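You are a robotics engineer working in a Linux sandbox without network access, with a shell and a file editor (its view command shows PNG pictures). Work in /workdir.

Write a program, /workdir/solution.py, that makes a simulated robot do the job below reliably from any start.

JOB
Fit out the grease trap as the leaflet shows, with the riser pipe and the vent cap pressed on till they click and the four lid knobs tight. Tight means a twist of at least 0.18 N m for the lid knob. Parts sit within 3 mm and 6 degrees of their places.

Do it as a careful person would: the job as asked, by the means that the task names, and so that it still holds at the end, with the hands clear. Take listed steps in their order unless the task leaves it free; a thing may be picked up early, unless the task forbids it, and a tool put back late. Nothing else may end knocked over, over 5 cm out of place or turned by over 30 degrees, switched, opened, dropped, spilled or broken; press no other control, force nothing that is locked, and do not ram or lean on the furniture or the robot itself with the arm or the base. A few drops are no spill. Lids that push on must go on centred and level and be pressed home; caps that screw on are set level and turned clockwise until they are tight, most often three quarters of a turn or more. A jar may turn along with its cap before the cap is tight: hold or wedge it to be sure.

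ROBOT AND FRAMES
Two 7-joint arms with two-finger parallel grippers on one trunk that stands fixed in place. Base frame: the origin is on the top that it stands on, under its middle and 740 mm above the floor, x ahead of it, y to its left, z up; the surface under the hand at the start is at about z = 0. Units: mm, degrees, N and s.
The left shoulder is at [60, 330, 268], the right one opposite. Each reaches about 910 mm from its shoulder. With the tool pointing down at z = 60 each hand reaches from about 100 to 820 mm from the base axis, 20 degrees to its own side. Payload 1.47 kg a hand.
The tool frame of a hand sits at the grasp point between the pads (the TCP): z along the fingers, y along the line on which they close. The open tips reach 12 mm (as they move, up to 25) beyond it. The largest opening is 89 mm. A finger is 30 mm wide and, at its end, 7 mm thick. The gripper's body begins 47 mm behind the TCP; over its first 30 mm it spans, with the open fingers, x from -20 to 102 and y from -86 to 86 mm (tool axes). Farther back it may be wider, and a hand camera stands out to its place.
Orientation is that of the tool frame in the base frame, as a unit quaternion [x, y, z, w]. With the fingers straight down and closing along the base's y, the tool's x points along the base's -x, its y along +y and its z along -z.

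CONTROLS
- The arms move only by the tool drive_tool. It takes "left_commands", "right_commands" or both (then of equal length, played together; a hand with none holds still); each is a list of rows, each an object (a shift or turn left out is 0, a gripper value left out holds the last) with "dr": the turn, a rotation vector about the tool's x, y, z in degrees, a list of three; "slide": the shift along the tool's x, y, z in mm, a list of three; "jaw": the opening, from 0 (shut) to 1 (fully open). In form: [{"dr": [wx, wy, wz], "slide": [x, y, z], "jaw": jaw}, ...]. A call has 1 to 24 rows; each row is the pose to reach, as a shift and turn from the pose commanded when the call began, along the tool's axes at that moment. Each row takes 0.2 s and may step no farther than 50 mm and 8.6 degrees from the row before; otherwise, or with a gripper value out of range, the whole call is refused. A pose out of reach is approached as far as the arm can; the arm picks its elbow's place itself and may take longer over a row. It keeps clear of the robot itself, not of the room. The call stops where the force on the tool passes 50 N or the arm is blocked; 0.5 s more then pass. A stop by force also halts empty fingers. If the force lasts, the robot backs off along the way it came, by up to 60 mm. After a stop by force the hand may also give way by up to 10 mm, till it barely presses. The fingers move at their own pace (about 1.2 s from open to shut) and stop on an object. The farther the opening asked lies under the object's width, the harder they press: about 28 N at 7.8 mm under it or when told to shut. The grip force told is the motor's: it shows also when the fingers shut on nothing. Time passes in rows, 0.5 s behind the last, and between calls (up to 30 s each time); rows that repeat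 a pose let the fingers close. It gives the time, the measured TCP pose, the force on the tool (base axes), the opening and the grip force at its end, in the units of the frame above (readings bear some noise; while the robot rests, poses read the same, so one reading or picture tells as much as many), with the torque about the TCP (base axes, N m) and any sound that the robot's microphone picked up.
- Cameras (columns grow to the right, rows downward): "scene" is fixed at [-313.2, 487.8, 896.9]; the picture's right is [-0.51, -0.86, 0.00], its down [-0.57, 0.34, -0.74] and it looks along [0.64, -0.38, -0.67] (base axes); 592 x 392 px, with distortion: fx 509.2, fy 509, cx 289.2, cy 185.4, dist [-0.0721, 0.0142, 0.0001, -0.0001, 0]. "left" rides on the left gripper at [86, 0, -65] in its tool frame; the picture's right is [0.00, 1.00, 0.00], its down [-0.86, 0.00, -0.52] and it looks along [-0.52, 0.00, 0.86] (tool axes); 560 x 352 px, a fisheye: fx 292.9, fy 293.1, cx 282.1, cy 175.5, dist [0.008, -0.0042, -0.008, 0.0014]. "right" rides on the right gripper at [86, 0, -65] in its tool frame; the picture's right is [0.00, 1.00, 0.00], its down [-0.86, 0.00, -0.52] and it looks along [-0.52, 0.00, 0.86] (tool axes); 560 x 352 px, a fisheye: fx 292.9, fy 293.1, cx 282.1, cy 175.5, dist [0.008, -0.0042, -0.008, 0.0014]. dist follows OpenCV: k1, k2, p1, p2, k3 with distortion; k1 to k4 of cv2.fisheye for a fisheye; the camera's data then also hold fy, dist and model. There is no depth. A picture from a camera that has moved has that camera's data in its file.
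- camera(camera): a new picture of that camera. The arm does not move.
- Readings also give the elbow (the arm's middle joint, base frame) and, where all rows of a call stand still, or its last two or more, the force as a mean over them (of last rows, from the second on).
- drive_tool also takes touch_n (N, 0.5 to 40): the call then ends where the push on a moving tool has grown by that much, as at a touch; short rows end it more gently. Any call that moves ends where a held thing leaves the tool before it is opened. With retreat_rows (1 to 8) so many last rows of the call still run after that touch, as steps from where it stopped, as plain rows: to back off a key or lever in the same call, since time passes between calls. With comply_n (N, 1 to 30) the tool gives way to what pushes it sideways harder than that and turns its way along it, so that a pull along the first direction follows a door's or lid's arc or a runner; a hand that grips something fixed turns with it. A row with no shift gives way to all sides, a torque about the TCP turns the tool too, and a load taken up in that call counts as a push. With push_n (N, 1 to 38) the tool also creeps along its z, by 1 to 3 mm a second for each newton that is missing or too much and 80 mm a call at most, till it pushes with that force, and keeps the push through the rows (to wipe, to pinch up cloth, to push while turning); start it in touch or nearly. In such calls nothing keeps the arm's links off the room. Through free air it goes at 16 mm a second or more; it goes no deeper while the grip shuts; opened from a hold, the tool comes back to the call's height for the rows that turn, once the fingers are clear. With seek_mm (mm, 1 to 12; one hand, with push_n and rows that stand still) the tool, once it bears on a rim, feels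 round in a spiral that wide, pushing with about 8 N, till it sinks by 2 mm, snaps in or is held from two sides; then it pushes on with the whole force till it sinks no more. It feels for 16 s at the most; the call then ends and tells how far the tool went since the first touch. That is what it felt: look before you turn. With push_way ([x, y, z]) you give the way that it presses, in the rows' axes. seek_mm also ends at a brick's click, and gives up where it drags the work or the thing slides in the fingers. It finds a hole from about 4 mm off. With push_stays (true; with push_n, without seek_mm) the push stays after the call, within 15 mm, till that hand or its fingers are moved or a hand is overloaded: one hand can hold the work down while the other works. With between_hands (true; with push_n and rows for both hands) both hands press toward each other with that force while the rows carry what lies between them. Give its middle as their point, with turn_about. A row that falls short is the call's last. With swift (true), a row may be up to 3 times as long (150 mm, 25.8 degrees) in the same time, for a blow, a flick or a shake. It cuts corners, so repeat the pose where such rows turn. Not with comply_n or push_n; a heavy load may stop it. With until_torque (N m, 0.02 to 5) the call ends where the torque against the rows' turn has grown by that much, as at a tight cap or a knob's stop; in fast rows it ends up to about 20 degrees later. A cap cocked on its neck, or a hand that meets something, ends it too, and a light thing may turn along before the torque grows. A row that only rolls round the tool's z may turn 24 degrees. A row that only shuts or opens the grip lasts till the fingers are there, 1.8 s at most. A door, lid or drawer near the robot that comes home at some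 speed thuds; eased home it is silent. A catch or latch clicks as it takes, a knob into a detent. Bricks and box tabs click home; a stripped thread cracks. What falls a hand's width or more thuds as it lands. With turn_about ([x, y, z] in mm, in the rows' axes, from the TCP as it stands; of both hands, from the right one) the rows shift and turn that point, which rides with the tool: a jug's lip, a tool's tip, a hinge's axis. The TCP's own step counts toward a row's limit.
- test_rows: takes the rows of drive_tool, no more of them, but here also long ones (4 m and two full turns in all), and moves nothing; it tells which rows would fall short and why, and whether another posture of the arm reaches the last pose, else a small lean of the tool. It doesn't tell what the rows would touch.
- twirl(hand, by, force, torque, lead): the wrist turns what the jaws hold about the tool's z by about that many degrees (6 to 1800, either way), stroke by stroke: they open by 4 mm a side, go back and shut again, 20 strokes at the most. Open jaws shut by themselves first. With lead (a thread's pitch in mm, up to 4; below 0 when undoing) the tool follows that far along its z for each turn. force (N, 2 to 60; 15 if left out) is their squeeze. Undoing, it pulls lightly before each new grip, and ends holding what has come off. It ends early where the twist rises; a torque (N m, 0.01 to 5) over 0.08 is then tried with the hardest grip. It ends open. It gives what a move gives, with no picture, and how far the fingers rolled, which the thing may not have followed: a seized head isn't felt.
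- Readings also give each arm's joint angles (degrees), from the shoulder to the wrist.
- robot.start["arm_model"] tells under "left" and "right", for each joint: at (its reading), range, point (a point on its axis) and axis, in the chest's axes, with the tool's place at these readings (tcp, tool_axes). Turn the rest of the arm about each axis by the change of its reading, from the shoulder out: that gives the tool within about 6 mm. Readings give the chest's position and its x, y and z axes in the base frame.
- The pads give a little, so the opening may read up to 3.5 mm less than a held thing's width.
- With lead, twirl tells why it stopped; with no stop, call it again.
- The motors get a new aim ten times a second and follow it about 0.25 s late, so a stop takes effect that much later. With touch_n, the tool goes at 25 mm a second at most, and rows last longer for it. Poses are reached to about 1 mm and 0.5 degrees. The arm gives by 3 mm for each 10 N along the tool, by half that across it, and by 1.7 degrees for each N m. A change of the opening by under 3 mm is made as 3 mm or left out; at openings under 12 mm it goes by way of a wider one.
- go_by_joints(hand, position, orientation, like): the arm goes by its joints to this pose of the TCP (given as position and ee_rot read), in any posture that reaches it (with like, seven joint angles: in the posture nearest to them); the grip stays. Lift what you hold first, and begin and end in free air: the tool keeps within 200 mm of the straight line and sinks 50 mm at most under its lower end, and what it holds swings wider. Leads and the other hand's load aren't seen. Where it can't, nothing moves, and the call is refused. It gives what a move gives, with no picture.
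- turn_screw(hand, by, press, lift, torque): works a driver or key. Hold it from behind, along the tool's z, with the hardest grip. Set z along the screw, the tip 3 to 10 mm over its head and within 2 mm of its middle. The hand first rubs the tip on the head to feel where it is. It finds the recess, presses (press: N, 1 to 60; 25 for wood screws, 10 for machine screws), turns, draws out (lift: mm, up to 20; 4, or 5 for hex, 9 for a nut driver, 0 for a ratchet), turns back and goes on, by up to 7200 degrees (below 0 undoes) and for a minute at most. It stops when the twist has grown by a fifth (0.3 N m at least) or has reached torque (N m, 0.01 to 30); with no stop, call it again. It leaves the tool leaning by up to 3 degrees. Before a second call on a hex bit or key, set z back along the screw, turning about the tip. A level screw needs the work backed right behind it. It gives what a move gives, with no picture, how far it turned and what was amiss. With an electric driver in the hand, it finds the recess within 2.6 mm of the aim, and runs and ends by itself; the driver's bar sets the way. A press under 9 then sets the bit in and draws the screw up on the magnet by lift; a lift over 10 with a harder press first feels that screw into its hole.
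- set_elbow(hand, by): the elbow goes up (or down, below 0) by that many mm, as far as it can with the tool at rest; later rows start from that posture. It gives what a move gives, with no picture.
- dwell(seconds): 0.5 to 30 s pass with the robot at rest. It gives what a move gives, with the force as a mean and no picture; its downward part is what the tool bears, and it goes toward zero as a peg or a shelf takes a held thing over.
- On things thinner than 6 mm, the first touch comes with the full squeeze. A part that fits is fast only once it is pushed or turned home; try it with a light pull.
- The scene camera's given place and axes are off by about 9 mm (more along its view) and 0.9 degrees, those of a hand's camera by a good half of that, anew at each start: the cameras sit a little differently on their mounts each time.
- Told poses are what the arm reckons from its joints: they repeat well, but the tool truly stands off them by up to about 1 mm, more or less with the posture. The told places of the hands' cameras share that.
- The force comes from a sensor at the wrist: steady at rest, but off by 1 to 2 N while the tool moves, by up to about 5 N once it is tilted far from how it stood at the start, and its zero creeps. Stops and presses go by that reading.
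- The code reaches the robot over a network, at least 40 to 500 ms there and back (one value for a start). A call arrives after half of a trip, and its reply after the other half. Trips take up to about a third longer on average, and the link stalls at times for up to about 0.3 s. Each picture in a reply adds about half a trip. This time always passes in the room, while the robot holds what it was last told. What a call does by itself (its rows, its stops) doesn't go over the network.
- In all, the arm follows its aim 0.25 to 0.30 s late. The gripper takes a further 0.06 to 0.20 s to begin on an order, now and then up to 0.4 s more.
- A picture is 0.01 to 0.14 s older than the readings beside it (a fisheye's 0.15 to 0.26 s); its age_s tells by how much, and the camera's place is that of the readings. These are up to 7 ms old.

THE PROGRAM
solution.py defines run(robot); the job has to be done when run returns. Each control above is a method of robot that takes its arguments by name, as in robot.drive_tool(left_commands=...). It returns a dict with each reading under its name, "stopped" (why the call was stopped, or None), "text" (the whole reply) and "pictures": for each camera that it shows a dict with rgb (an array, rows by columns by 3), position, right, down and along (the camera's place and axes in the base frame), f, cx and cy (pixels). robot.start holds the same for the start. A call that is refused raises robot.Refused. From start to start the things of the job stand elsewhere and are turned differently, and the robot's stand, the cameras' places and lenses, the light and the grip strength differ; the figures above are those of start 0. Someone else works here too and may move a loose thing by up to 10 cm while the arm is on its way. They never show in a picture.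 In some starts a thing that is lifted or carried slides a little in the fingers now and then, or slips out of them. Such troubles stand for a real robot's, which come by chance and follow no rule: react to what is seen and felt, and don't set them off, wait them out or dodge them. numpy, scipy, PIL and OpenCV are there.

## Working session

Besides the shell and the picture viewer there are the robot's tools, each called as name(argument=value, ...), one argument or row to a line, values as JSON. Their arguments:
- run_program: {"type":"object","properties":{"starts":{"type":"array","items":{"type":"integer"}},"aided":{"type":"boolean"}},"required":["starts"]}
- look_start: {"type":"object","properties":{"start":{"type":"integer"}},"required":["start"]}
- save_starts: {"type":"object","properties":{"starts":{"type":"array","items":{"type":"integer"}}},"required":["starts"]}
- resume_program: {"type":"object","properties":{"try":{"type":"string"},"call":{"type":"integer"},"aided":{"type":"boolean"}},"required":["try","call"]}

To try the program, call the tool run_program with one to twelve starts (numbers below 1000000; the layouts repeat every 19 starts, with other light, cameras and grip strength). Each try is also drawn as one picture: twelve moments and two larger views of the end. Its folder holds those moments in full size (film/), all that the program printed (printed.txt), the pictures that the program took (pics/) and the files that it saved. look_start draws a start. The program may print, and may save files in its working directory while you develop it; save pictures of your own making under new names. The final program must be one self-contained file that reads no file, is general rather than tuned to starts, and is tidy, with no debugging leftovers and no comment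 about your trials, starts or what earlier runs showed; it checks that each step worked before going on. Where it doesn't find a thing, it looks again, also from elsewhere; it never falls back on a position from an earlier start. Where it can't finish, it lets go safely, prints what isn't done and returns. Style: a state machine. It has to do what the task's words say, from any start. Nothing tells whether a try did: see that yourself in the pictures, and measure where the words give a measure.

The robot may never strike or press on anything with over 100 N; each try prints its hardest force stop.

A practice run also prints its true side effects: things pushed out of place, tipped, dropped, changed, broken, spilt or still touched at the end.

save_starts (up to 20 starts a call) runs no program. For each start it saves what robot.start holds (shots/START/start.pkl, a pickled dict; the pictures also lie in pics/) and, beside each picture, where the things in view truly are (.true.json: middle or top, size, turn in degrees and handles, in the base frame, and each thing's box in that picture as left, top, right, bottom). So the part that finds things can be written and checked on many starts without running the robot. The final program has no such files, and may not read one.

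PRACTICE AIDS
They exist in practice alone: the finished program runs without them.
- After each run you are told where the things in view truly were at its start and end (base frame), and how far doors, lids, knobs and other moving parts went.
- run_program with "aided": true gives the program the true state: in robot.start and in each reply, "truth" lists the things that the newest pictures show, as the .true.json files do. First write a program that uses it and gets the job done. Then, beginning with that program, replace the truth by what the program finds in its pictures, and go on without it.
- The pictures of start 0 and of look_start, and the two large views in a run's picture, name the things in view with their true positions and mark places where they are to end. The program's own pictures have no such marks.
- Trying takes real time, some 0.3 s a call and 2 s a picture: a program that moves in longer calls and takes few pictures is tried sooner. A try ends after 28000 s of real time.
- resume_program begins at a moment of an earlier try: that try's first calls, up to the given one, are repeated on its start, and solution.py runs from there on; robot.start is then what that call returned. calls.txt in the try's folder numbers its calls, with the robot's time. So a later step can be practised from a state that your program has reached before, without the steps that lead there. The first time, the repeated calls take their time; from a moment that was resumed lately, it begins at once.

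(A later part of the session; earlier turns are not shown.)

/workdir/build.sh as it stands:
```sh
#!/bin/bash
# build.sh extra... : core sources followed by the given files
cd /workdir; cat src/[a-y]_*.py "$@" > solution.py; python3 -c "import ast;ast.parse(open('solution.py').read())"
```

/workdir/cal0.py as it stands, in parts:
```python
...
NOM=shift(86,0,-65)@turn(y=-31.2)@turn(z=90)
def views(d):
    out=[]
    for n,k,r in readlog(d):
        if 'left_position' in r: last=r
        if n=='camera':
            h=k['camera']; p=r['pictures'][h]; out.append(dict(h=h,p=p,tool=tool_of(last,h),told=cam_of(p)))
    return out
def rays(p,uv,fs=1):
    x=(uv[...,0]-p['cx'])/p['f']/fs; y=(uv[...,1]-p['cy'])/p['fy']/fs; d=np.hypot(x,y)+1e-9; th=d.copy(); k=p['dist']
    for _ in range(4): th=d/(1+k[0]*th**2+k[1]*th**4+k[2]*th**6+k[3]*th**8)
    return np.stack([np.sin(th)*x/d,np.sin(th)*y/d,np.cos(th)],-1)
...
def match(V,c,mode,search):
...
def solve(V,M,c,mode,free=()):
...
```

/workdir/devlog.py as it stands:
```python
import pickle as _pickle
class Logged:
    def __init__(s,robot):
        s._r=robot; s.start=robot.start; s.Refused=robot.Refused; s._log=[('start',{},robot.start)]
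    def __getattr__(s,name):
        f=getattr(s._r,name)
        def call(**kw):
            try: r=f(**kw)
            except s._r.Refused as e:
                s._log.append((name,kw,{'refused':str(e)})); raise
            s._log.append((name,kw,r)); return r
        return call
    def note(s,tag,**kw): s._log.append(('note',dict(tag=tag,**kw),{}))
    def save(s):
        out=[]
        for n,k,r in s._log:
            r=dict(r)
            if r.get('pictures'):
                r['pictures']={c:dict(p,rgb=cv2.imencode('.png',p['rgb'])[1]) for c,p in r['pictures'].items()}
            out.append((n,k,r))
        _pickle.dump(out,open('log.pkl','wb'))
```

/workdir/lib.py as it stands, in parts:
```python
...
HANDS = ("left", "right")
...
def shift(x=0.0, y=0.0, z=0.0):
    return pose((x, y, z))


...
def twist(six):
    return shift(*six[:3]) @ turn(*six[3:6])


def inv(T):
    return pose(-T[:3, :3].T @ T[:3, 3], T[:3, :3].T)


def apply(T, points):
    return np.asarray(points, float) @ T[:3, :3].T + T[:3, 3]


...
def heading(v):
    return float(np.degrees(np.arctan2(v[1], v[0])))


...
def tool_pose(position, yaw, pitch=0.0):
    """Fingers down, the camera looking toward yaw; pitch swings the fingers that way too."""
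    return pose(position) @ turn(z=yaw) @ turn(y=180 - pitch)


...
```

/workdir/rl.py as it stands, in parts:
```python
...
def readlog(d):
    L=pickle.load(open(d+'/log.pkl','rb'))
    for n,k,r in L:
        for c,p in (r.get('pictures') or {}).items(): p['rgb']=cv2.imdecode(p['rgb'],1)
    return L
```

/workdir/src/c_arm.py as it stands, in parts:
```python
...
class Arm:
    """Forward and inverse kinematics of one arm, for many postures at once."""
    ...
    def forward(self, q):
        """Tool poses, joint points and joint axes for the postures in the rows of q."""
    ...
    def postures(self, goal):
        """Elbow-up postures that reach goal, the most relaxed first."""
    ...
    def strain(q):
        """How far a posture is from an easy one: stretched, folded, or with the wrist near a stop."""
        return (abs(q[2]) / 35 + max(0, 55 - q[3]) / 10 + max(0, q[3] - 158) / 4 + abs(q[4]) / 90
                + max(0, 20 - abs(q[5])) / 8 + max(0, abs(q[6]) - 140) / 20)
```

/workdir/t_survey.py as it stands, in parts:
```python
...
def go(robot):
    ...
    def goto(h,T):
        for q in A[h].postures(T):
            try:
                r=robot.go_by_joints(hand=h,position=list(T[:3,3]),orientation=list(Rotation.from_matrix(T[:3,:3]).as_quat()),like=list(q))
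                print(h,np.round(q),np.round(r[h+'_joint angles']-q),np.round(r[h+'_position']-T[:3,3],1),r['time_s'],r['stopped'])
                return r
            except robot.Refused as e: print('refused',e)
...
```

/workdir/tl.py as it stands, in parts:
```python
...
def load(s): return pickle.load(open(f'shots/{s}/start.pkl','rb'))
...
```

View /workdir/v.png

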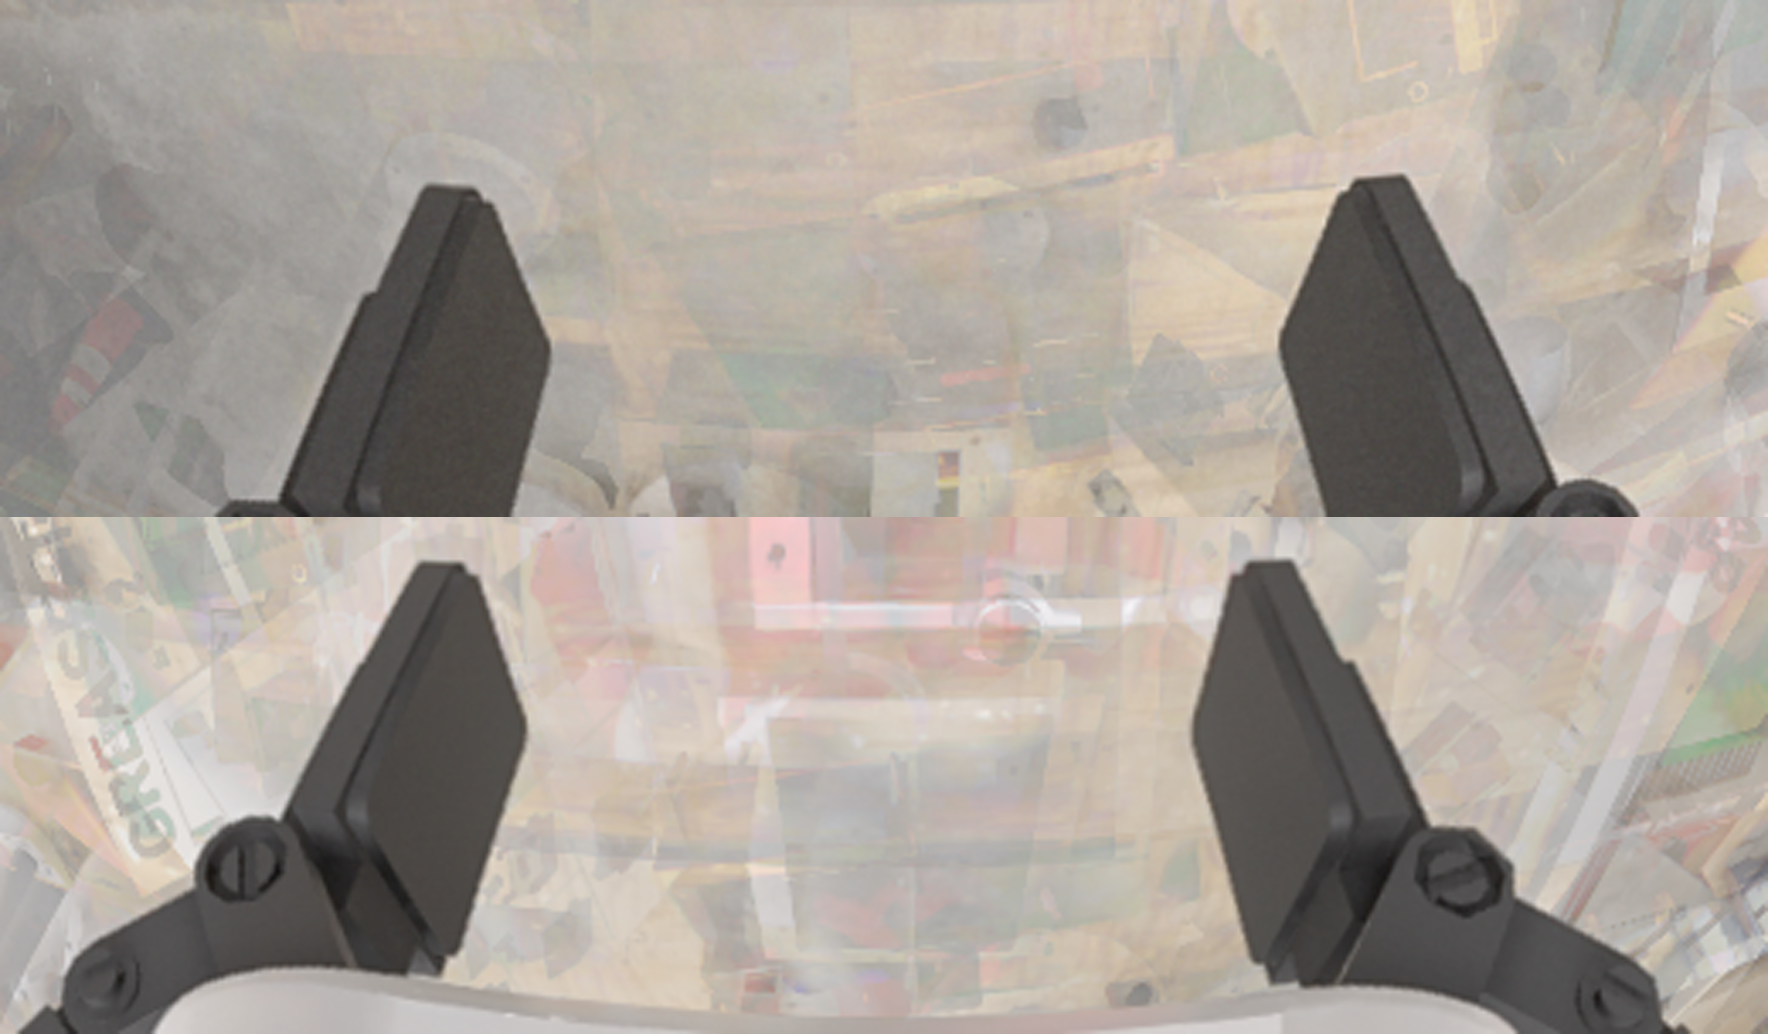

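```bash
cd /workdir; cat > t_data.py <<'E'
def run(robot):
    robot=Logged(robot)
    try: go(robot)
    finally: robot.save()
def go(robot):
    A={h:Arm(robot.start,h) for h in HANDS}
    Q={h:np.array(robot.start[h+'_joint angles']) for h in HANDS}
    truth={}
    def learn(r):
        for t in r.get('truth',[]):
            if 'size' in t and not any(k[0]==t['name'] and np.linalg.norm(np.subtract(k[1],t['centre']))<8 for k in truth): truth[t['name'],tuple(t['centre'])]=t
    learn(robot.start)
    pts=np.array([[x,y,z] for x in(-20,20) for y in (-88,88) for z in (-60,25)]+[[105,0,-60],[-60,0,-80]])
    def clear(h,q):
        lf=[t for t in truth.values() if t['name']=='leaflet']
        if not lf: return True
        c=lf[0]['centre']; T,_,_=A[h].forward(q)
        P=np.concatenate([apply(t,pts) for t in T])
        return not np.any((P[:,2]<150)|((P[:,2]<290)&(abs(P[:,1]-c[1])<240)&(P[:,0]>c[0]-97+P[:,2]*0.53-30)))
    def send(h,T,q):
        r=robot.go_by_joints(hand=h,position=list(T[:3,3]),orientation=list(Rotation.from_matrix(T[:3,:3]).as_quat()),like=list(q))
        Q[h]=np.array(r[h+'_joint angles']); return r
    def goto(h,T,maxstrain=99):
        for q in A[h].postures(T)[:2]:
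            if Arm.strain(q)>maxstrain or not clear(h,q): continue
            try:
                if not clear(h,np.linspace(Q[h],q,25)):
                    v=(Q[h]+q)/2; v[1]=-25; v[3]=115; v[5]=90; v[4]=0; v[2]=0
                    if not clear(h,np.r_[np.linspace(Q[h],v,25),np.linspace(v,q,25)]): continue
                    send(h,A[h].forward(v)[0][0],v)
                return send(h,T,q)
            except robot.Refused as e: robot.note('refused')
    def park(h): goto(h,tool_pose((60,A[h].side*680,400),A[h].side*-90))
    def snap(h,tag,**kw):
        robot.note(tag,**kw); learn(robot.camera(camera=h))
    park('right')
    for h in HANDS:
        s=A[h].side
        for x,y,z,yaw,pitch in [(300,120,380,90,0),(450,0,380,180,0),(470,340,380,180,0),(420,680,380,200,0),(280,560,380,90,-15),(300,480,380,270,-5),(330,100,380,270,-15),(300,200,360,35,-20)]:
            if goto(h,tool_pose((x,s*y,z),s*yaw,pitch)): snap(h,'survey')
        park(h)
    jobs={h:[] for h in HANDS}
    for t in truth.values():
        if t['name'] in ('leaflet','trap parts board','trap lid board') or t['centre'][0]>700: continue
        c=np.array(t['centre'])
        h=min(HANDS,key=lambda h:abs(np.linalg.norm((c-A[h].shoulder)[:2])-430))
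        jobs[h].append(t)
    for h in HANDS:
        s=A[h].side
        for t in jobs[h]:
            c=np.array(t['centre']); hd=heading(c-A[h].shoulder); z={'grease trap tank':290,'trap lid':230}.get(t['name'],max(180,c[2]*2+110))
            done=[]
            for d in (125,235,180,60,300):
                if len(done)>=(4 if 'tank' in t['name'] else 2): break
                if goto(h,tool_pose((c[0],c[1],z),hd+s*d),3): snap(h,'close',thing=t); done.append(d)
        park(h)
    robot.note('truth',things=list(truth.values()))
E
./build.sh devlog.py t_data.py
```

```text
(no output)
```

run_program(
  starts=[0,1,3,4,5,6,7,10,13,17],
  aided=true,
)

```text
start 0: the program ran to its end; ended at 137 s after 91 calls; force stops 0; side effects: none; picture: runs/007_start0/film.png
truly, at the start (base frame, mm): grease trap tank middle [335.0, -60.0, 67.0], turned -90.0 degrees; inlet baffle middle [396.0, 345.0, 59.0], turned -78.0 degrees; outlet baffle middle [407.0, 296.0, 57.0], turned -78.0 degrees; strainer basket middle [430.0, 209.0, 59.0], turned -78.0 degrees; trap lid middle [319.0, -395.0, 38.0], turned -131.0 degrees; riser pipe middle [317.0, 165.0, 34.0], turned -78.0 degrees; lid knob middle [512.0, 418.0, 10.0], turned 38.0 degrees; lid knob middle [236.0, 443.0, 10.0], turned -21.0 degrees; lid knob middle [199.0, 313.0, 18.0], turned -61.0 degrees; lid knob middle [467.0, 81.0, 10.0], turned 60.0 degrees; vent cap middle [305.0, 222.0, 18.0], turned 53.0 degrees; leaflet middle [603.0, -60.0, 133.0], turned -90.0 degrees; trap parts board middle [355.0, 250.0, 17.0], turned -78.0 degrees
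truly, at the end (base frame, mm): grease trap tank middle [335.0, -60.0, 67.0], turned -90.0 degrees; inlet baffle middle [396.0, 345.0, 59.0], turned -78.0 degrees; outlet baffle middle [407.0, 296.0, 57.0], turned -78.0 degrees; strainer basket middle [430.0, 209.0, 59.0], turned -78.0 degrees; trap lid middle [319.0, -395.0, 38.0], turned -131.0 degrees; riser pipe middle [317.0, 165.0, 34.0], turned -78.0 degrees; lid knob middle [512.0, 418.0, 10.0], turned 38.0 degrees; lid knob middle [236.0, 443.0, 10.0], turned -21.0 degrees; lid knob middle [199.0, 313.0, 18.0], turned -61.0 degrees; lid knob middle [467.0, 81.0, 10.0], turned 60.0 degrees; vent cap middle [305.0, 222.0, 18.0], turned 53.0 degrees; orange work t-shirt middle [312.0, -668.0, 44.0], its own corners (two of the hem, then the upper outer ends) [[320.0, -762.0, 3.0], [294.0, -658.0, 2.0], [441.0, -749.0, 12.0], [253.0, -737.0, 1.0]], the middle of its top edge [344.0, -558.0, 5.0], 12% lying open

start 1: the program ran to its end; ended at 173 s after 86 calls; force stops 0; side effects: none; picture: runs/007_start1/film.png
truly, at the start (base frame, mm): grease trap tank middle [335.0, 240.0, 67.0], turned -90.0 degrees; inlet baffle middle [396.0, 645.0, 59.0], turned -78.0 degrees; outlet baffle middle [407.0, 596.0, 57.0], turned -78.0 degrees; strainer basket middle [430.0, 509.0, 59.0], turned -78.0 degrees; trap lid middle [286.0, -107.0, 38.0], turned -24.0 degrees; riser pipe middle [256.0, 762.0, 19.0], turned 91.0 degrees; lid knob middle [35.0, 551.0, 10.0], turned 61.0 degrees; lid knob middle [153.0, 724.0, 10.0], turned 64.0 degrees; lid knob middle [274.0, 499.0, 18.0], turned -71.0 degrees; lid knob middle [287.0, 701.0, 10.0], turned -167.0 degrees; vent cap middle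 [280.0, 571.0, 18.0], turned -93.0 degrees; trap lid board middle [344.0, -72.0, 9.0], turned -85.0 degrees; leaflet middle [613.0, 207.0, 133.0], turned -91.0 degrees
truly, at the end (base frame, mm): grease trap tank middle [335.0, 240.0, 67.0], turned -90.0 degrees; inlet baffle middle [396.0, 645.0, 59.0], turned -78.0 degrees; outlet baffle middle [407.0, 596.0, 57.0], turned -78.0 degrees; strainer basket middle [430.0, 509.0, 59.0], turned -78.0 degrees; trap lid middle [286.0, -107.0, 38.0], turned -24.0 degrees; riser pipe middle [256.0, 762.0, 19.0], turned 91.0 degrees; lid knob middle [35.0, 551.0, 10.0], turned 61.0 degrees; lid knob middle [153.0, 724.0, 10.0], turned 64.0 degrees; lid knob middle [274.0, 499.0, 18.0], turned -71.0 degrees; lid knob middle [287.0, 701.0, 10.0], turned -167.0 degrees; vent cap middle [280.0, 571.0, 18.0], turned -93.0 degrees

start 3: the program ran to its end; ended at 160 s after 91 calls; force stops 0; side effects: none; picture: runs/007_start3/film.png
truly, at the start (base frame, mm): grease trap tank middle [335.0, -160.0, 67.0], turned -90.0 degrees; inlet baffle middle [396.0, 245.0, 59.0], turned -78.0 degrees; outlet baffle middle [407.0, 196.0, 57.0], turned -78.0 degrees; strainer basket middle [212.0, 300.0, 55.0], turned 61.0 degrees; trap lid middle [308.0, -507.0, 38.0], turned 87.0 degrees; riser pipe middle [478.0, 150.0, 27.0], turned -122.0 degrees; lid knob middle [322.0, 375.0, 10.0], turned 112.0 degrees; lid knob middle [233.0, 181.0, 18.0], turned 117.0 degrees; lid knob middle [457.0, 76.0, 18.0], turned 52.0 degrees; lid knob middle [338.0, 22.0, 18.0], turned -6.0 degrees; vent cap middle [304.0, 102.0, 18.0], turned -31.0 degrees; leaflet middle [607.0, -167.0, 133.0], turned -91.0 degrees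; trap parts board middle [355.0, 150.0, 17.0], turned -78.0 degrees; snapper wheel stem middle [928.0, -275.0, 169.0], slid to -0.0 (shut 0.0, open 4.0); tile snapper lever middle [887.0, -592.0, 291.0], turned to -0.0 degrees (shut 0.0, open 55.0); trap lid board middle [324.0, -494.0, 9.0], turned -87.0 degrees
truly, at the end (base frame, mm): grease trap tank middle [335.0, -160.0, 67.0], turned -90.0 degrees; inlet baffle middle [396.0, 245.0, 59.0], turned -78.0 degrees; outlet baffle middle [407.0, 196.0, 57.0], turned -78.0 degrees; strainer basket middle [212.0, 300.0, 55.0], turned 61.0 degrees; trap lid middle [308.0, -507.0, 38.0], turned 87.0 degrees; riser pipe middle [478.0, 150.0, 27.0], turned -122.0 degrees; lid knob middle [322.0, 375.0, 10.0], turned 112.0 degrees; lid knob middle [233.0, 181.0, 18.0], turned 117.0 degrees; lid knob middle [457.0, 76.0, 18.0], turned 52.0 degrees; lid knob middle [338.0, 22.0, 18.0], turned -6.0 degrees; vent cap middle [304.0, 102.0, 18.0], turned -31.0 degrees; orange work t-shirt middle [312.0, -768.0, 44.0], its own corners (two of the hem, then the upper outer ends) [[320.0, -862.0, 3.0], [294.0, -758.0, 2.0], [441.0, -849.0, 12.0], [253.0, -837.0, 1.0]], the middle of its top edge [344.0, -658.0, 5.0], 12% lying open
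truly, parts that move: snapper wheel stem slides from 0 (shut) to 4 (open) mm: -0 at the start, -0 to -0 on the way, -0 at the end; tile snapper lever turns from 0 (shut) to 55 (open) degrees: -0 at the start, -0 to -0 on the way, -0 at the end

start 4: the program ran to its end; ended at 168 s after 99 calls; force stops 0; side effects: none; picture: runs/007_start4/film.png
truly, at the start (base frame, mm): grease trap tank middle [285.0, -210.0, 67.0], turned -90.0 degrees; inlet baffle middle [347.0, 195.0, 59.0], turned -78.0 degrees; outlet baffle middle [357.0, 146.0, 57.0], turned -78.0 degrees; strainer basket middle [380.0, 59.0, 59.0], turned -78.0 degrees; trap lid middle [275.0, -533.0, 38.0], turned -132.0 degrees; riser pipe middle [418.0, -74.0, 19.0], turned -4.0 degrees; lid knob middle [210.0, -37.0, 18.0], turned -16.0 degrees; lid knob middle [75.0, 228.0, 10.0], turned 94.0 degrees; lid knob middle [233.0, 279.0, 10.0], turned -134.0 degrees; lid knob middle [36.0, -116.0, 10.0], turned -44.0 degrees; vent cap middle [242.0, 93.0, 18.0], turned -84.0 degrees; leaflet middle [560.0, -213.0, 133.0], turned -90.0 degrees; trap parts board middle [305.0, 100.0, 17.0], turned -78.0 degrees; trap lid board middle [304.0, -512.0, 9.0], turned -82.0 degrees
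truly, at the end (base frame, mm): grease trap tank middle [285.0, -210.0, 67.0], turned -90.0 degrees; inlet baffle middle [347.0, 195.0, 59.0], turned -78.0 degrees; outlet baffle middle [357.0, 146.0, 57.0], turned -78.0 degrees; strainer basket middle [380.0, 59.0, 59.0], turned -78.0 degrees; trap lid middle [275.0, -533.0, 38.0], turned -132.0 degrees; riser pipe middle [418.0, -74.0, 19.0], turned -4.0 degrees; lid knob middle [210.0, -37.0, 18.0], turned -16.0 degrees; lid knob middle [75.0, 228.0, 10.0], turned 94.0 degrees; lid knob middle [233.0, 279.0, 10.0], turned -134.0 degrees; lid knob middle [36.0, -116.0, 10.0], turned -44.0 degrees; vent cap middle [242.0, 93.0, 18.0], turned -84.0 degrees; orange work t-shirt middle [262.0, -818.0, 44.0], its own corners (two of the hem, then the upper outer ends) [[270.0, -912.0, 3.0], [244.0, -808.0, 2.0], [391.0, -899.0, 12.0], [202.0, -887.0, 1.0]], the middle of its top edge [294.0, -708.0, 5.0], 12% lying open

start 5: the program ran to its end; ended at 163 s after 102 calls; force stops 0; side effects: none; picture: runs/007_start5/film.png
truly, at the start (base frame, mm): grease trap tank middle [285.0, -210.0, 67.0], turned -90.0 degrees; inlet baffle middle [346.0, 195.0, 59.0], turned -78.0 degrees; outlet baffle middle [357.0, 146.0, 57.0], turned -78.0 degrees; strainer basket middle [380.0, 59.0, 59.0], turned -78.0 degrees; trap lid middle [219.0, -584.0, 37.0], turned 1.0 degrees; riser pipe middle [114.0, 180.0, 23.0], turned 55.0 degrees; lid knob middle [179.0, 60.0, 18.0], turned 82.0 degrees; lid knob middle [214.0, 205.0, 18.0], turned 18.0 degrees; lid knob middle [18.0, -96.0, 10.0], turned 42.0 degrees; lid knob middle [182.0, 300.0, 10.0], turned 166.0 degrees; vent cap middle [247.0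, 97.0, 18.0], turned -78.0 degrees; leaflet middle [553.0, -210.0, 133.0], turned -90.0 degrees; trap lid board middle [286.0, -540.0, 9.0], turned -82.0 degrees; trap parts board middle [305.0, 100.0, 17.0], turned -78.0 degrees
truly, at the end (base frame, mm): grease trap tank middle [285.0, -210.0, 67.0], turned -90.0 degrees; inlet baffle middle [346.0, 195.0, 59.0], turned -78.0 degrees; outlet baffle middle [357.0, 146.0, 57.0], turned -78.0 degrees; strainer basket middle [380.0, 59.0, 59.0], turned -78.0 degrees; trap lid middle [219.0, -584.0, 37.0], turned 1.0 degrees; riser pipe middle [114.0, 180.0, 23.0], turned 55.0 degrees; lid knob middle [179.0, 60.0, 18.0], turned 82.0 degrees; lid knob middle [214.0, 205.0, 18.0], turned 18.0 degrees; lid knob middle [18.0, -96.0, 10.0], turned 42.0 degrees; lid knob middle [182.0, 300.0, 10.0], turned 166.0 degrees; vent cap middle [247.0, 97.0, 18.0], turned -78.0 degrees; orange work t-shirt middle [262.0, -818.0, 44.0], its own corners (two of the hem, then the upper outer ends) [[270.0, -912.0, 3.0], [244.0, -808.0, 2.0], [391.0, -899.0, 12.0], [203.0, -887.0, 1.0]], the middle of its top edge [294.0, -708.0, 5.0], 12% lying open

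start 6: the program ran to its end; ended at 156 s after 85 calls; force stops 0; side effects: none; picture: runs/007_start6/film.png
truly, at the start (base frame, mm): grease trap tank middle [335.0, 340.0, 67.0], turned -90.0 degrees; inlet baffle middle [397.0, 745.0, 59.0], turned -78.0 degrees; outlet baffle middle [407.0, 696.0, 57.0], turned -78.0 degrees; strainer basket middle [449.0, 632.0, 59.0], turned 105.0 degrees; trap lid middle [249.0, 19.0, 37.0], turned -27.0 degrees; riser pipe middle [167.0, 481.0, 19.0], turned 121.0 degrees; lid knob middle [266.0, 833.0, 10.0], turned -148.0 degrees; lid knob middle [351.0, 522.0, 18.0], turned 177.0 degrees; lid knob middle [63.0, 670.0, 10.0], turned 64.0 degrees; lid knob middle [218.0, 703.0, 18.0], turned -85.0 degrees; vent cap middle [330.0, 636.0, 18.0], turned 26.0 degrees; trap lid board middle [320.0, 45.0, 9.0], turned -85.0 degrees; leaflet middle [620.0, 331.0, 133.0], turned -91.0 degrees; orange work t-shirt middle [312.0, -268.0, 44.0], its own corners (two of the hem, then the upper outer ends) [[320.0, -362.0, 3.0], [294.0, -258.0, 2.0], [441.0, -349.0, 12.0], [253.0, -337.0, 1.0]], the middle of its top edge [344.0, -158.0, 5.0], 12% lying open
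truly, at the end (base frame, mm): grease trap tank middle [335.0, 340.0, 67.0], turned -90.0 degrees; inlet baffle middle [397.0, 745.0, 59.0], turned -78.0 degrees; outlet baffle middle [407.0, 696.0, 57.0], turned -78.0 degrees; strainer basket middle [449.0, 632.0, 59.0], turned 105.0 degrees; trap lid middle [249.0, 19.0, 37.0], turned -27.0 degrees; riser pipe middle [167.0, 481.0, 19.0], turned 121.0 degrees; lid knob middle [266.0, 833.0, 10.0], turned -148.0 degrees; lid knob middle [351.0, 522.0, 18.0], turned 177.0 degrees; lid knob middle [63.0, 670.0, 10.0], turned 64.0 degrees; lid knob middle [218.0, 703.0, 18.0], turned -85.0 degrees; vent cap middle [330.0, 636.0, 18.0], turned 26.0 degrees

start 7: the program ran to its end; ended at 142 s after 91 calls; force stops 0; side effects: none; picture: runs/007_start7/film.png
truly, at the start (base frame, mm): grease trap tank middle [335.0, -210.0, 67.0], turned -90.0 degrees; inlet baffle middle [397.0, 195.0, 59.0], turned -78.0 degrees; outlet baffle middle [407.0, 146.0, 57.0], turned -78.0 degrees; strainer basket middle [439.0, 44.0, 59.0], turned 24.0 degrees; trap lid middle [276.0, -511.0, 38.0], turned 8.0 degrees; riser pipe middle [523.0, 45.0, 26.0], turned 63.0 degrees; lid knob middle [30.0, 117.0, 10.0], turned -137.0 degrees; lid knob middle [172.0, -35.0, 10.0], turned -74.0 degrees; lid knob middle [363.0, 259.0, 10.0], turned -87.0 degrees; lid knob middle [117.0, 250.0, 10.0], turned 162.0 degrees; vent cap middle [297.0, 97.0, 18.0], turned -78.0 degrees; leaflet middle [610.0, -214.0, 133.0], turned -91.0 degrees; trap parts board middle [355.0, 100.0, 17.0], turned -78.0 degrees; trap lid board middle [332.0, -511.0, 9.0], turned -88.0 degrees
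truly, at the end (base frame, mm): grease trap tank middle [335.0, -210.0, 67.0], turned -90.0 degrees; inlet baffle middle [397.0, 195.0, 59.0], turned -78.0 degrees; outlet baffle middle [407.0, 146.0, 57.0], turned -78.0 degrees; strainer basket middle [439.0, 44.0, 59.0], turned 24.0 degrees; trap lid middle [276.0, -511.0, 38.0], turned 8.0 degrees; riser pipe middle [523.0, 45.0, 26.0], turned 63.0 degrees; lid knob middle [30.0, 117.0, 10.0], turned -137.0 degrees; lid knob middle [172.0, -35.0, 10.0], turned -74.0 degrees; lid knob middle [363.0, 259.0, 10.0], turned -87.0 degrees; lid knob middle [117.0, 250.0, 10.0], turned 162.0 degrees; vent cap middle [297.0, 97.0, 18.0], turned -78.0 degrees

start 10: the program ran to its end; ended at 167 s after 91 calls; force stops 0; side effects: none; picture: runs/007_start10/film.png
truly, at the start (base frame, mm): grease trap tank middle [335.0, -60.0, 67.0], turned -90.0 degrees; inlet baffle middle [396.0, 345.0, 59.0], turned -78.0 degrees; outlet baffle middle [407.0, 296.0, 57.0], turned -78.0 degrees; strainer basket middle [430.0, 209.0, 59.0], turned -78.0 degrees; trap lid middle [399.0, -404.0, 38.0], turned -1.0 degrees; riser pipe middle [278.0, 149.0, 27.0], turned 1.0 degrees; lid knob middle [159.0, 355.0, 13.0], turned -134.0 degrees; lid knob middle [368.0, 459.0, 10.0], turned -179.0 degrees; lid knob middle [161.0, 102.0, 10.0], turned -102.0 degrees; lid knob middle [470.0, 153.0, 18.0], turned -64.0 degrees; vent cap middle [335.0, 230.0, 18.0], turned -88.0 degrees; trap parts board middle [355.0, 250.0, 17.0], turned -78.0 degrees; leaflet middle [603.0, -60.0, 133.0], turned -90.0 degrees
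truly, at the end (base frame, mm): grease trap tank middle [335.0, -60.0, 67.0], turned -90.0 degrees; inlet baffle middle [396.0, 345.0, 59.0], turned -78.0 degrees; outlet baffle middle [407.0, 296.0, 57.0], turned -78.0 degrees; strainer basket middle [430.0, 209.0, 59.0], turned -78.0 degrees; trap lid middle [399.0, -404.0, 38.0], turned -1.0 degrees; riser pipe middle [278.0, 149.0, 27.0], turned 1.0 degrees; lid knob middle [159.0, 355.0, 13.0], turned -134.0 degrees; lid knob middle [368.0, 459.0, 10.0], turned -179.0 degrees; lid knob middle [161.0, 102.0, 10.0], turned -102.0 degrees; lid knob middle [470.0, 153.0, 18.0], turned -64.0 degrees; vent cap middle [335.0, 230.0, 18.0], turned -88.0 degrees; orange work t-shirt middle [312.0, -668.0, 44.0], its own corners (two of the hem, then the upper outer ends) [[320.0, -762.0, 3.0], [294.0, -658.0, 2.0], [441.0, -749.0, 12.0], [253.0, -737.0, 1.0]], the middle of its top edge [344.0, -558.0, 5.0], 12% lying open

start 13: the program ran to its end; ended at 154 s after 91 calls; force stops 0; side effects: none; picture: runs/007_start13/film.png
truly, at the start (base frame, mm): grease trap tank middle [295.0, 131.0, 67.0], turned 175.0 degrees; inlet baffle middle [397.0, 545.0, 59.0], turned -78.0 degrees; outlet baffle middle [407.0, 496.0, 57.0], turned -78.0 degrees; strainer basket middle [410.0, 367.0, 59.0], turned 108.0 degrees; trap lid middle [320.0, -157.0, 38.0], turned 14.0 degrees; riser pipe middle [340.0, 655.0, 19.0], turned 132.0 degrees; lid knob middle [79.0, 542.0, 10.0], turned 55.0 degrees; lid knob middle [73.0, 246.0, 10.0], turned 23.0 degrees; lid knob middle [279.0, 508.0, 18.0], turned -23.0 degrees; lid knob middle [309.0, 336.0, 18.0], turned -103.0 degrees; vent cap middle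 [303.0, 389.0, 18.0], turned -85.0 degrees; leaflet middle [603.0, 140.0, 133.0], turned -90.0 degrees; trap parts board middle [356.0, 450.0, 17.0], turned -78.0 degrees; trap lid board middle [320.0, -157.0, 9.0], turned -76.0 degrees
truly, at the end (base frame, mm): grease trap tank middle [295.0, 131.0, 67.0], turned 175.0 degrees; inlet baffle middle [397.0, 545.0, 59.0], turned -78.0 degrees; outlet baffle middle [407.0, 496.0, 57.0], turned -78.0 degrees; strainer basket middle [410.0, 367.0, 59.0], turned 108.0 degrees; trap lid middle [320.0, -157.0, 38.0], turned 14.0 degrees; riser pipe middle [340.0, 655.0, 19.0], turned 132.0 degrees; lid knob middle [79.0, 542.0, 10.0], turned 55.0 degrees; lid knob middle [73.0, 246.0, 10.0], turned 23.0 degrees; lid knob middle [279.0, 508.0, 18.0], turned -23.0 degrees; lid knob middle [309.0, 336.0, 18.0], turned -103.0 degrees; vent cap middle [303.0, 389.0, 18.0], turned -85.0 degrees
truly, parts that move: tile snapper lever turns from 0 (shut) to 55 (open) degrees: -0 at the start, -0 to -0 on the way, -0 at the end

start 17: the program ran to its end; ended at 163 s after 85 calls; force stops 0; side effects: none; picture: runs/007_start17/film.png
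truly, at the start (base frame, mm): grease trap tank middle [287.0, -54.0, 67.0], turned -8.0 degrees; inlet baffle middle [397.0, 345.0, 59.0], turned -78.0 degrees; outlet baffle middle [407.0, 296.0, 57.0], turned -78.0 degrees; strainer basket middle [431.0, 209.0, 59.0], turned -78.0 degrees; trap lid middle [369.0, -355.0, 38.0], turned -173.0 degrees; riser pipe middle [501.0, 451.0, 19.0], turned -158.0 degrees; lid knob middle [336.0, 164.0, 18.0], turned -19.0 degrees; lid knob middle [261.0, 356.0, 18.0], turned 72.0 degrees; lid knob middle [121.0, 116.0, 10.0], turned -26.0 degrees; lid knob middle [258.0, 303.0, 18.0], turned -70.0 degrees; vent cap middle [297.0, 247.0, 18.0], turned -78.0 degrees; leaflet middle [603.0, -60.0, 133.0], turned -90.0 degrees; trap parts board middle [356.0, 250.0, 17.0], turned -78.0 degrees; trap lid board middle [328.0, -335.0, 9.0], turned -85.0 degrees
truly, at the end (base frame, mm): grease trap tank middle [287.0, -54.0, 67.0], turned -8.0 degrees; inlet baffle middle [397.0, 345.0, 59.0], turned -78.0 degrees; outlet baffle middle [407.0, 296.0, 57.0], turned -78.0 degrees; strainer basket middle [431.0, 209.0, 59.0], turned -78.0 degrees; trap lid middle [369.0, -355.0, 38.0], turned -173.0 degrees; riser pipe middle [501.0, 451.0, 19.0], turned -158.0 degrees; lid knob middle [336.0, 164.0, 18.0], turned -19.0 degrees; lid knob middle [261.0, 356.0, 18.0], turned 72.0 degrees; lid knob middle [121.0, 116.0, 10.0], turned -26.0 degrees; lid knob middle [258.0, 303.0, 18.0], turned -70.0 degrees; vent cap middle [297.0, 247.0, 18.0], turned -78.0 degrees; orange work t-shirt middle [312.0, -668.0, 44.0], its own corners (two of the hem, then the upper outer ends) [[320.0, -762.0, 3.0], [294.0, -658.0, 2.0], [441.0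, -749.0, 12.0], [253.0, -737.0, 1.0]], the middle of its top edge [344.0, -558.0, 5.0], 12% lying open
```

```bash
cd /workdir
cat > cal1.py <<'E'
from cal0 import *
import pickle
S=[0,1,3,4,5,6,7,10,13,17]
for s in S:
    V=views(f'runs/007_start{s}')
    ims=[v for v in V]
    V=V[:16]
    c=np.zeros(14)
    for search in (12,4):
        M=match(V,c,'tool',search); c,e=solve(V,M,c,'tool')
    same=np.array([V[int(a)]['h']==V[int(b)]['h'] for a,b in M[:,:2]])
    c1,e1=solve(V,M[same],c,'tool'); c2,e2=solve(V,M[same],c,'told'); 
    D=np.array([(v['told']-v['tool']@NOM)[:3,3] for v in V])
    print(s,same.sum(),c1[:12],np.median(e1).round(2),np.median(e2).round(2),D[:8].mean(0),D[8:].mean(0),D[:8].std(0))
    pickle.dump(c1,open(f'cal_{s}.pkl','wb'))
E
python3 cal1.py
```

```text
0 707 [ 1.34  1.63 -5.92  0.19  0.2   0.69  1.2  -0.72 10.93  0.21  0.06 -0.06] 1.27 1.54 [ 0.04 -0.65  0.03] [ 0.24 -0.72 -0.27] [0.23 0.32 0.19]
1 1818 [ 3.62  2.21 -3.35  0.51  0.18 -0.08  1.44  0.62 -5.76  0.7  -0.43 -0.63] 1.01 0.6 [-0.55  0.94  0.17] [-1.03  0.52 -0.49] [0.33 0.48 0.32]
3 1612 [-4.93 -4.55  0.53 -0.27  0.15 -0.58  6.01 -0.9   5.02 -0.02  0.24 -0.34] 0.76 0.83 [-0.52 -0.35  0.01] [-0.26 -0.83 -0.5 ] [0.42 0.43 0.26]
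4 844 [ 3.1   1.23  4.32 -0.54 -0.48  0.02  2.2   5.88  0.85 -0.47  0.11 -0.11] 0.77 0.6 [ 0.73  0.25 -0.08] [ 0.65  0.84 -0.58] [0.26 0.58 0.18]
5 988 [-5.11  1.95  9.34 -0.21  0.27  0.09 -4.7  -1.94 -5.28 -0.27  0.12 -0.51] 0.81 0.5 [ 0.82 -0.45  0.14] [ 1.05  0.29 -0.45] [0.28 0.37 0.16]
6 714 [ 0.88  4.08  4.95  0.32 -0.18 -0.01  3.47  1.41 -4.64 -0.    0.44  0.07] 0.7 0.83 [ 0.5  -0.65  0.03] [ 0.89 -0.37 -0.38] [0.27 0.42 0.42]
7 1061 [-3.76  2.98 -3.09 -0.54  0.4   0.12 -2.3   1.35  3.51 -0.42  0.36 -0.43] 0.92 1.29 [-0.78 -0.01  0.18] [-0.77 -0.55 -0.35] [0.33 0.36 0.29]
10 658 [    3.36     2.25     1.11     0.06     0.1      0.2   1959.39 -2145.       0.      -0.       0.      -0.  ] 0.68 0.63 [-0.46 -0.67 -0.04] [-0.12 -1.09 -0.44] [0.47 0.41 0.24]
13 1880 [ 3.31 -3.97  3.15  0.41  0.23  0.51 -2.73 -4.39 12.54  0.15  0.21  0.09] 0.86 1.02 [1.13 0.31 0.04] [ 1.03  1.05 -0.21] [0.25 0.44 0.3 ]
17 1512 [-4.98 -4.83 -5.12 -0.53 -0.19  0.61 -4.26 -1.27  2.31 -0.31  0.   -0.15] 0.89 0.88 [-0.4   0.82 -0.  ] [-0.73  0.71 -0.37] [0.41 0.42 0.3 ]
```

```bash
cd /workdir; cat > cal2.py <<'E'
from cal0 import *
import pickle
for s in [0,7,13]:
    V=views(f'runs/007_start{s}')[:8]
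    c=pickle.load(open(f'cal_{s}.pkl','rb'))
    M=match(V,c,'tool',4)
    I,J=M[:,0].astype(int),M[:,1].astype(int)
    for mode in ('tool','told'):
      def res(x):
        E=np.array([shift(*x[6*i+6:6*i+9])@(v['tool']@twist([0,0,0,*x[6*i+9:6*i+12]])@NOM if mode=='tool' else v['told']@inv(NOM)@twist([0,0,0,*x[6*i+9:6*i+12]])@NOM)@twist(x[:6]) for i,v in enumerate(V)]); out=[]
        for K,uv in ((I,M[:,2:4]),(J,M[:,4:6])):
            d=(E[K,:3,:3]@rays(V[0]['p'],uv)[...,None])[...,0]; out.append((E[K,:3,3]+d*((-E[K,2,3])/d[:,2])[:,None])[:,:2])
        return np.r_[(out[0]-out[1]).ravel(),(x[6:].reshape(-1,6)*[.5,.5,.5,4,4,4]).ravel()]
      r=least_squares(res,np.r_[c[:6],np.zeros(48)],loss='soft_l1',f_scale=0.4)
      e=np.linalg.norm(r.fun[:-48].reshape(-1,2),axis=1)
      print(s,mode,len(M),np.percentile(e,[50,80,95]),r.x[:6],c[:6],'rms',r.x[6:].reshape(-1,6).std(0))
S=[0,1,3,4,5,6,7,10,13,17]; ims=[]
for s in S:
    V=views(f'runs/007_start{s}')
    ims+= [V[1]['p']['rgb'],V[9]['p']['rgb']]
im=np.vstack([np.hstack(ims[k:k+4]) for k in range(0,20,4)])[...,::-1]; cv2.imwrite('v.png',cv2.resize(im,None,fx=0.7,fy=0.7,interpolation=cv2.INTER_AREA))
E
python3 cal2.py
```

```text
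0 tool 530 [0.25 0.59 1.18] [-0.12  1.4  -5.26  0.17  0.4   0.69] [ 1.34  1.63 -5.92  0.19  0.2   0.69] rms [0.29 0.37 0.4  0.22 0.19 0.08]
0 told 530 [0.25 0.59 1.18] [ 0.01  1.7  -4.91  0.09  0.34  0.54] [ 1.34  1.63 -5.92  0.19  0.2   0.69] rms [0.23 0.36 0.49 0.24 0.24 0.1 ]
7 tool 644 [0.34 0.71 1.83] [-3.08  3.23 -2.43 -0.49  0.34  0.24] [-3.76  2.98 -3.09 -0.54  0.4   0.12] rms [0.38 0.39 0.42 0.03 0.1  0.05]
7 told 644 [0.34 0.7  1.83] [-3.19  3.39 -2.31 -0.67  0.38  0.1 ] [-3.76  2.98 -3.09 -0.54  0.4   0.12] rms [0.37 0.49 0.27 0.15 0.2  0.11]
13 tool 872 [0.43 0.8  1.75] [ 2.89 -3.83  2.59  0.37  0.27  0.51] [ 3.31 -3.97  3.15  0.41  0.23  0.51] rms [0.2  0.89 0.61 0.07 0.04 0.08]
13 told 872 [0.42 0.81 1.76] [ 2.83 -3.54  3.15  0.26  0.31  0.5 ] [ 3.31 -3.97  3.15  0.41  0.23  0.51] rms [0.32 0.93 0.72 0.14 0.15 0.06]
```

View /workdir/v.png

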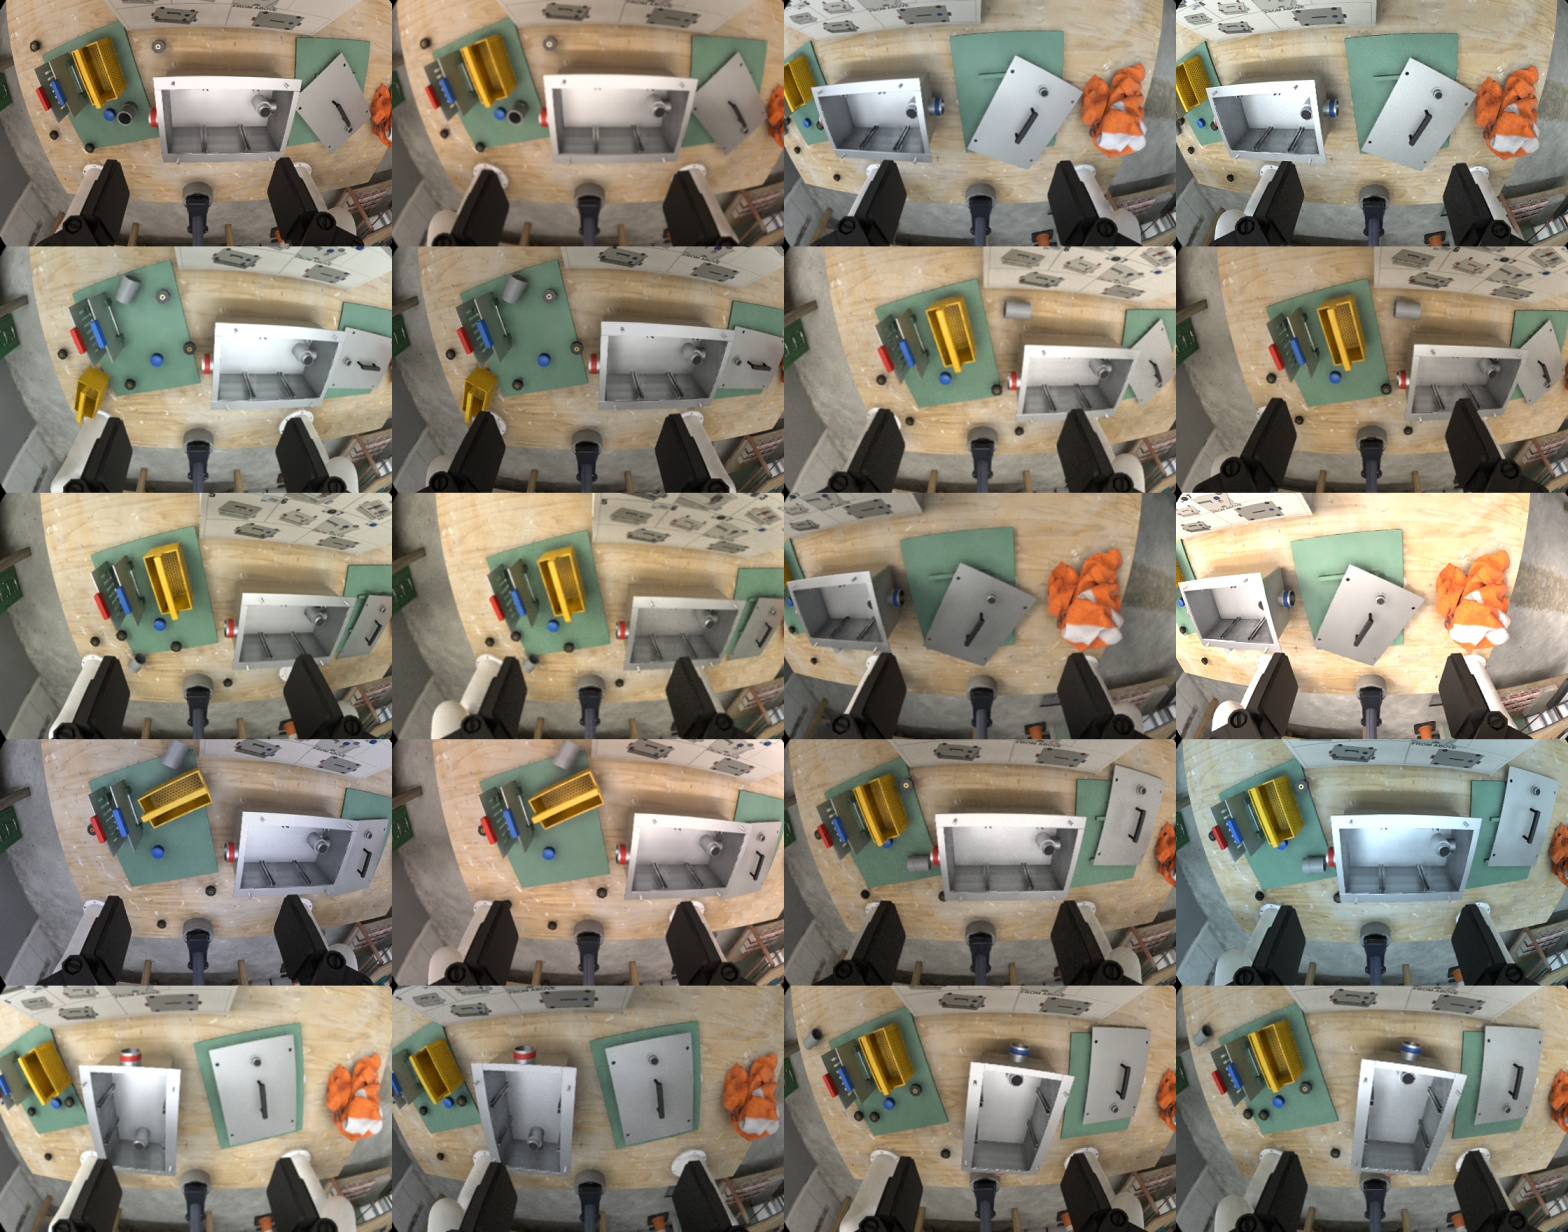

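```bash
cd /workdir; cat > t_settle.py <<'E'
def run(robot):
    robot=Logged(robot)
    try: go(robot)
    finally: robot.save()
def go(robot):
    A={h:Arm(robot.start,h) for h in HANDS}
    def goto(h,T):
        q=A[h].postures(T)[0]
        return robot.go_by_joints(hand=h,position=list(T[:3,3]),orientation=list(Rotation.from_matrix(T[:3,:3]).as_quat()),like=list(q))
    goto('right',tool_pose((60,-680,400),90))
    def g(r): return cv2.cvtColor(r['pictures']['left']['rgb'],cv2.COLOR_RGB2GRAY).astype(np.float32)[20:200,150:410]
    def test(r):
        a=robot.camera(camera='left'); r2=robot.dwell(seconds=0.5); b=robot.camera(camera='left'); r3=robot.dwell(seconds=2); c=robot.camera(camera='left')
        w=cv2.createHanningWindow((260,180),cv2.CV_32F)
        print(np.round(cv2.phaseCorrelate(g(a),g(c),w)[0],2),np.round(cv2.phaseCorrelate(g(b),g(c),w)[0],2),np.round(np.subtract(r['left_position'],r3['left_position']),1),np.round(np.subtract(a['pictures']['left']['position'],c['pictures']['left']['position']),1),r['left_ft_force'],r3['left_ft_force'])
    for x,y,z,yaw,pitch in [(300,120,380,90,0),(450,0,380,180,0),(470,340,380,180,0),(300,480,380,270,-5),(400,400,250,180,0)]:
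        test(goto('left',tool_pose((x,y,z),yaw,pitch)))
    test(robot.drive_tool(left_commands=[{'slide':[0,40,0]},{'slide':[0,80,0]}]))
    test(robot.drive_tool(left_commands=[{'slide':[0,-40,0]},{'slide':[0,-80,0]},{'slide':[0,-80,0]}]))
E
./build.sh devlog.py t_settle.py
```

```text
(no output)
```

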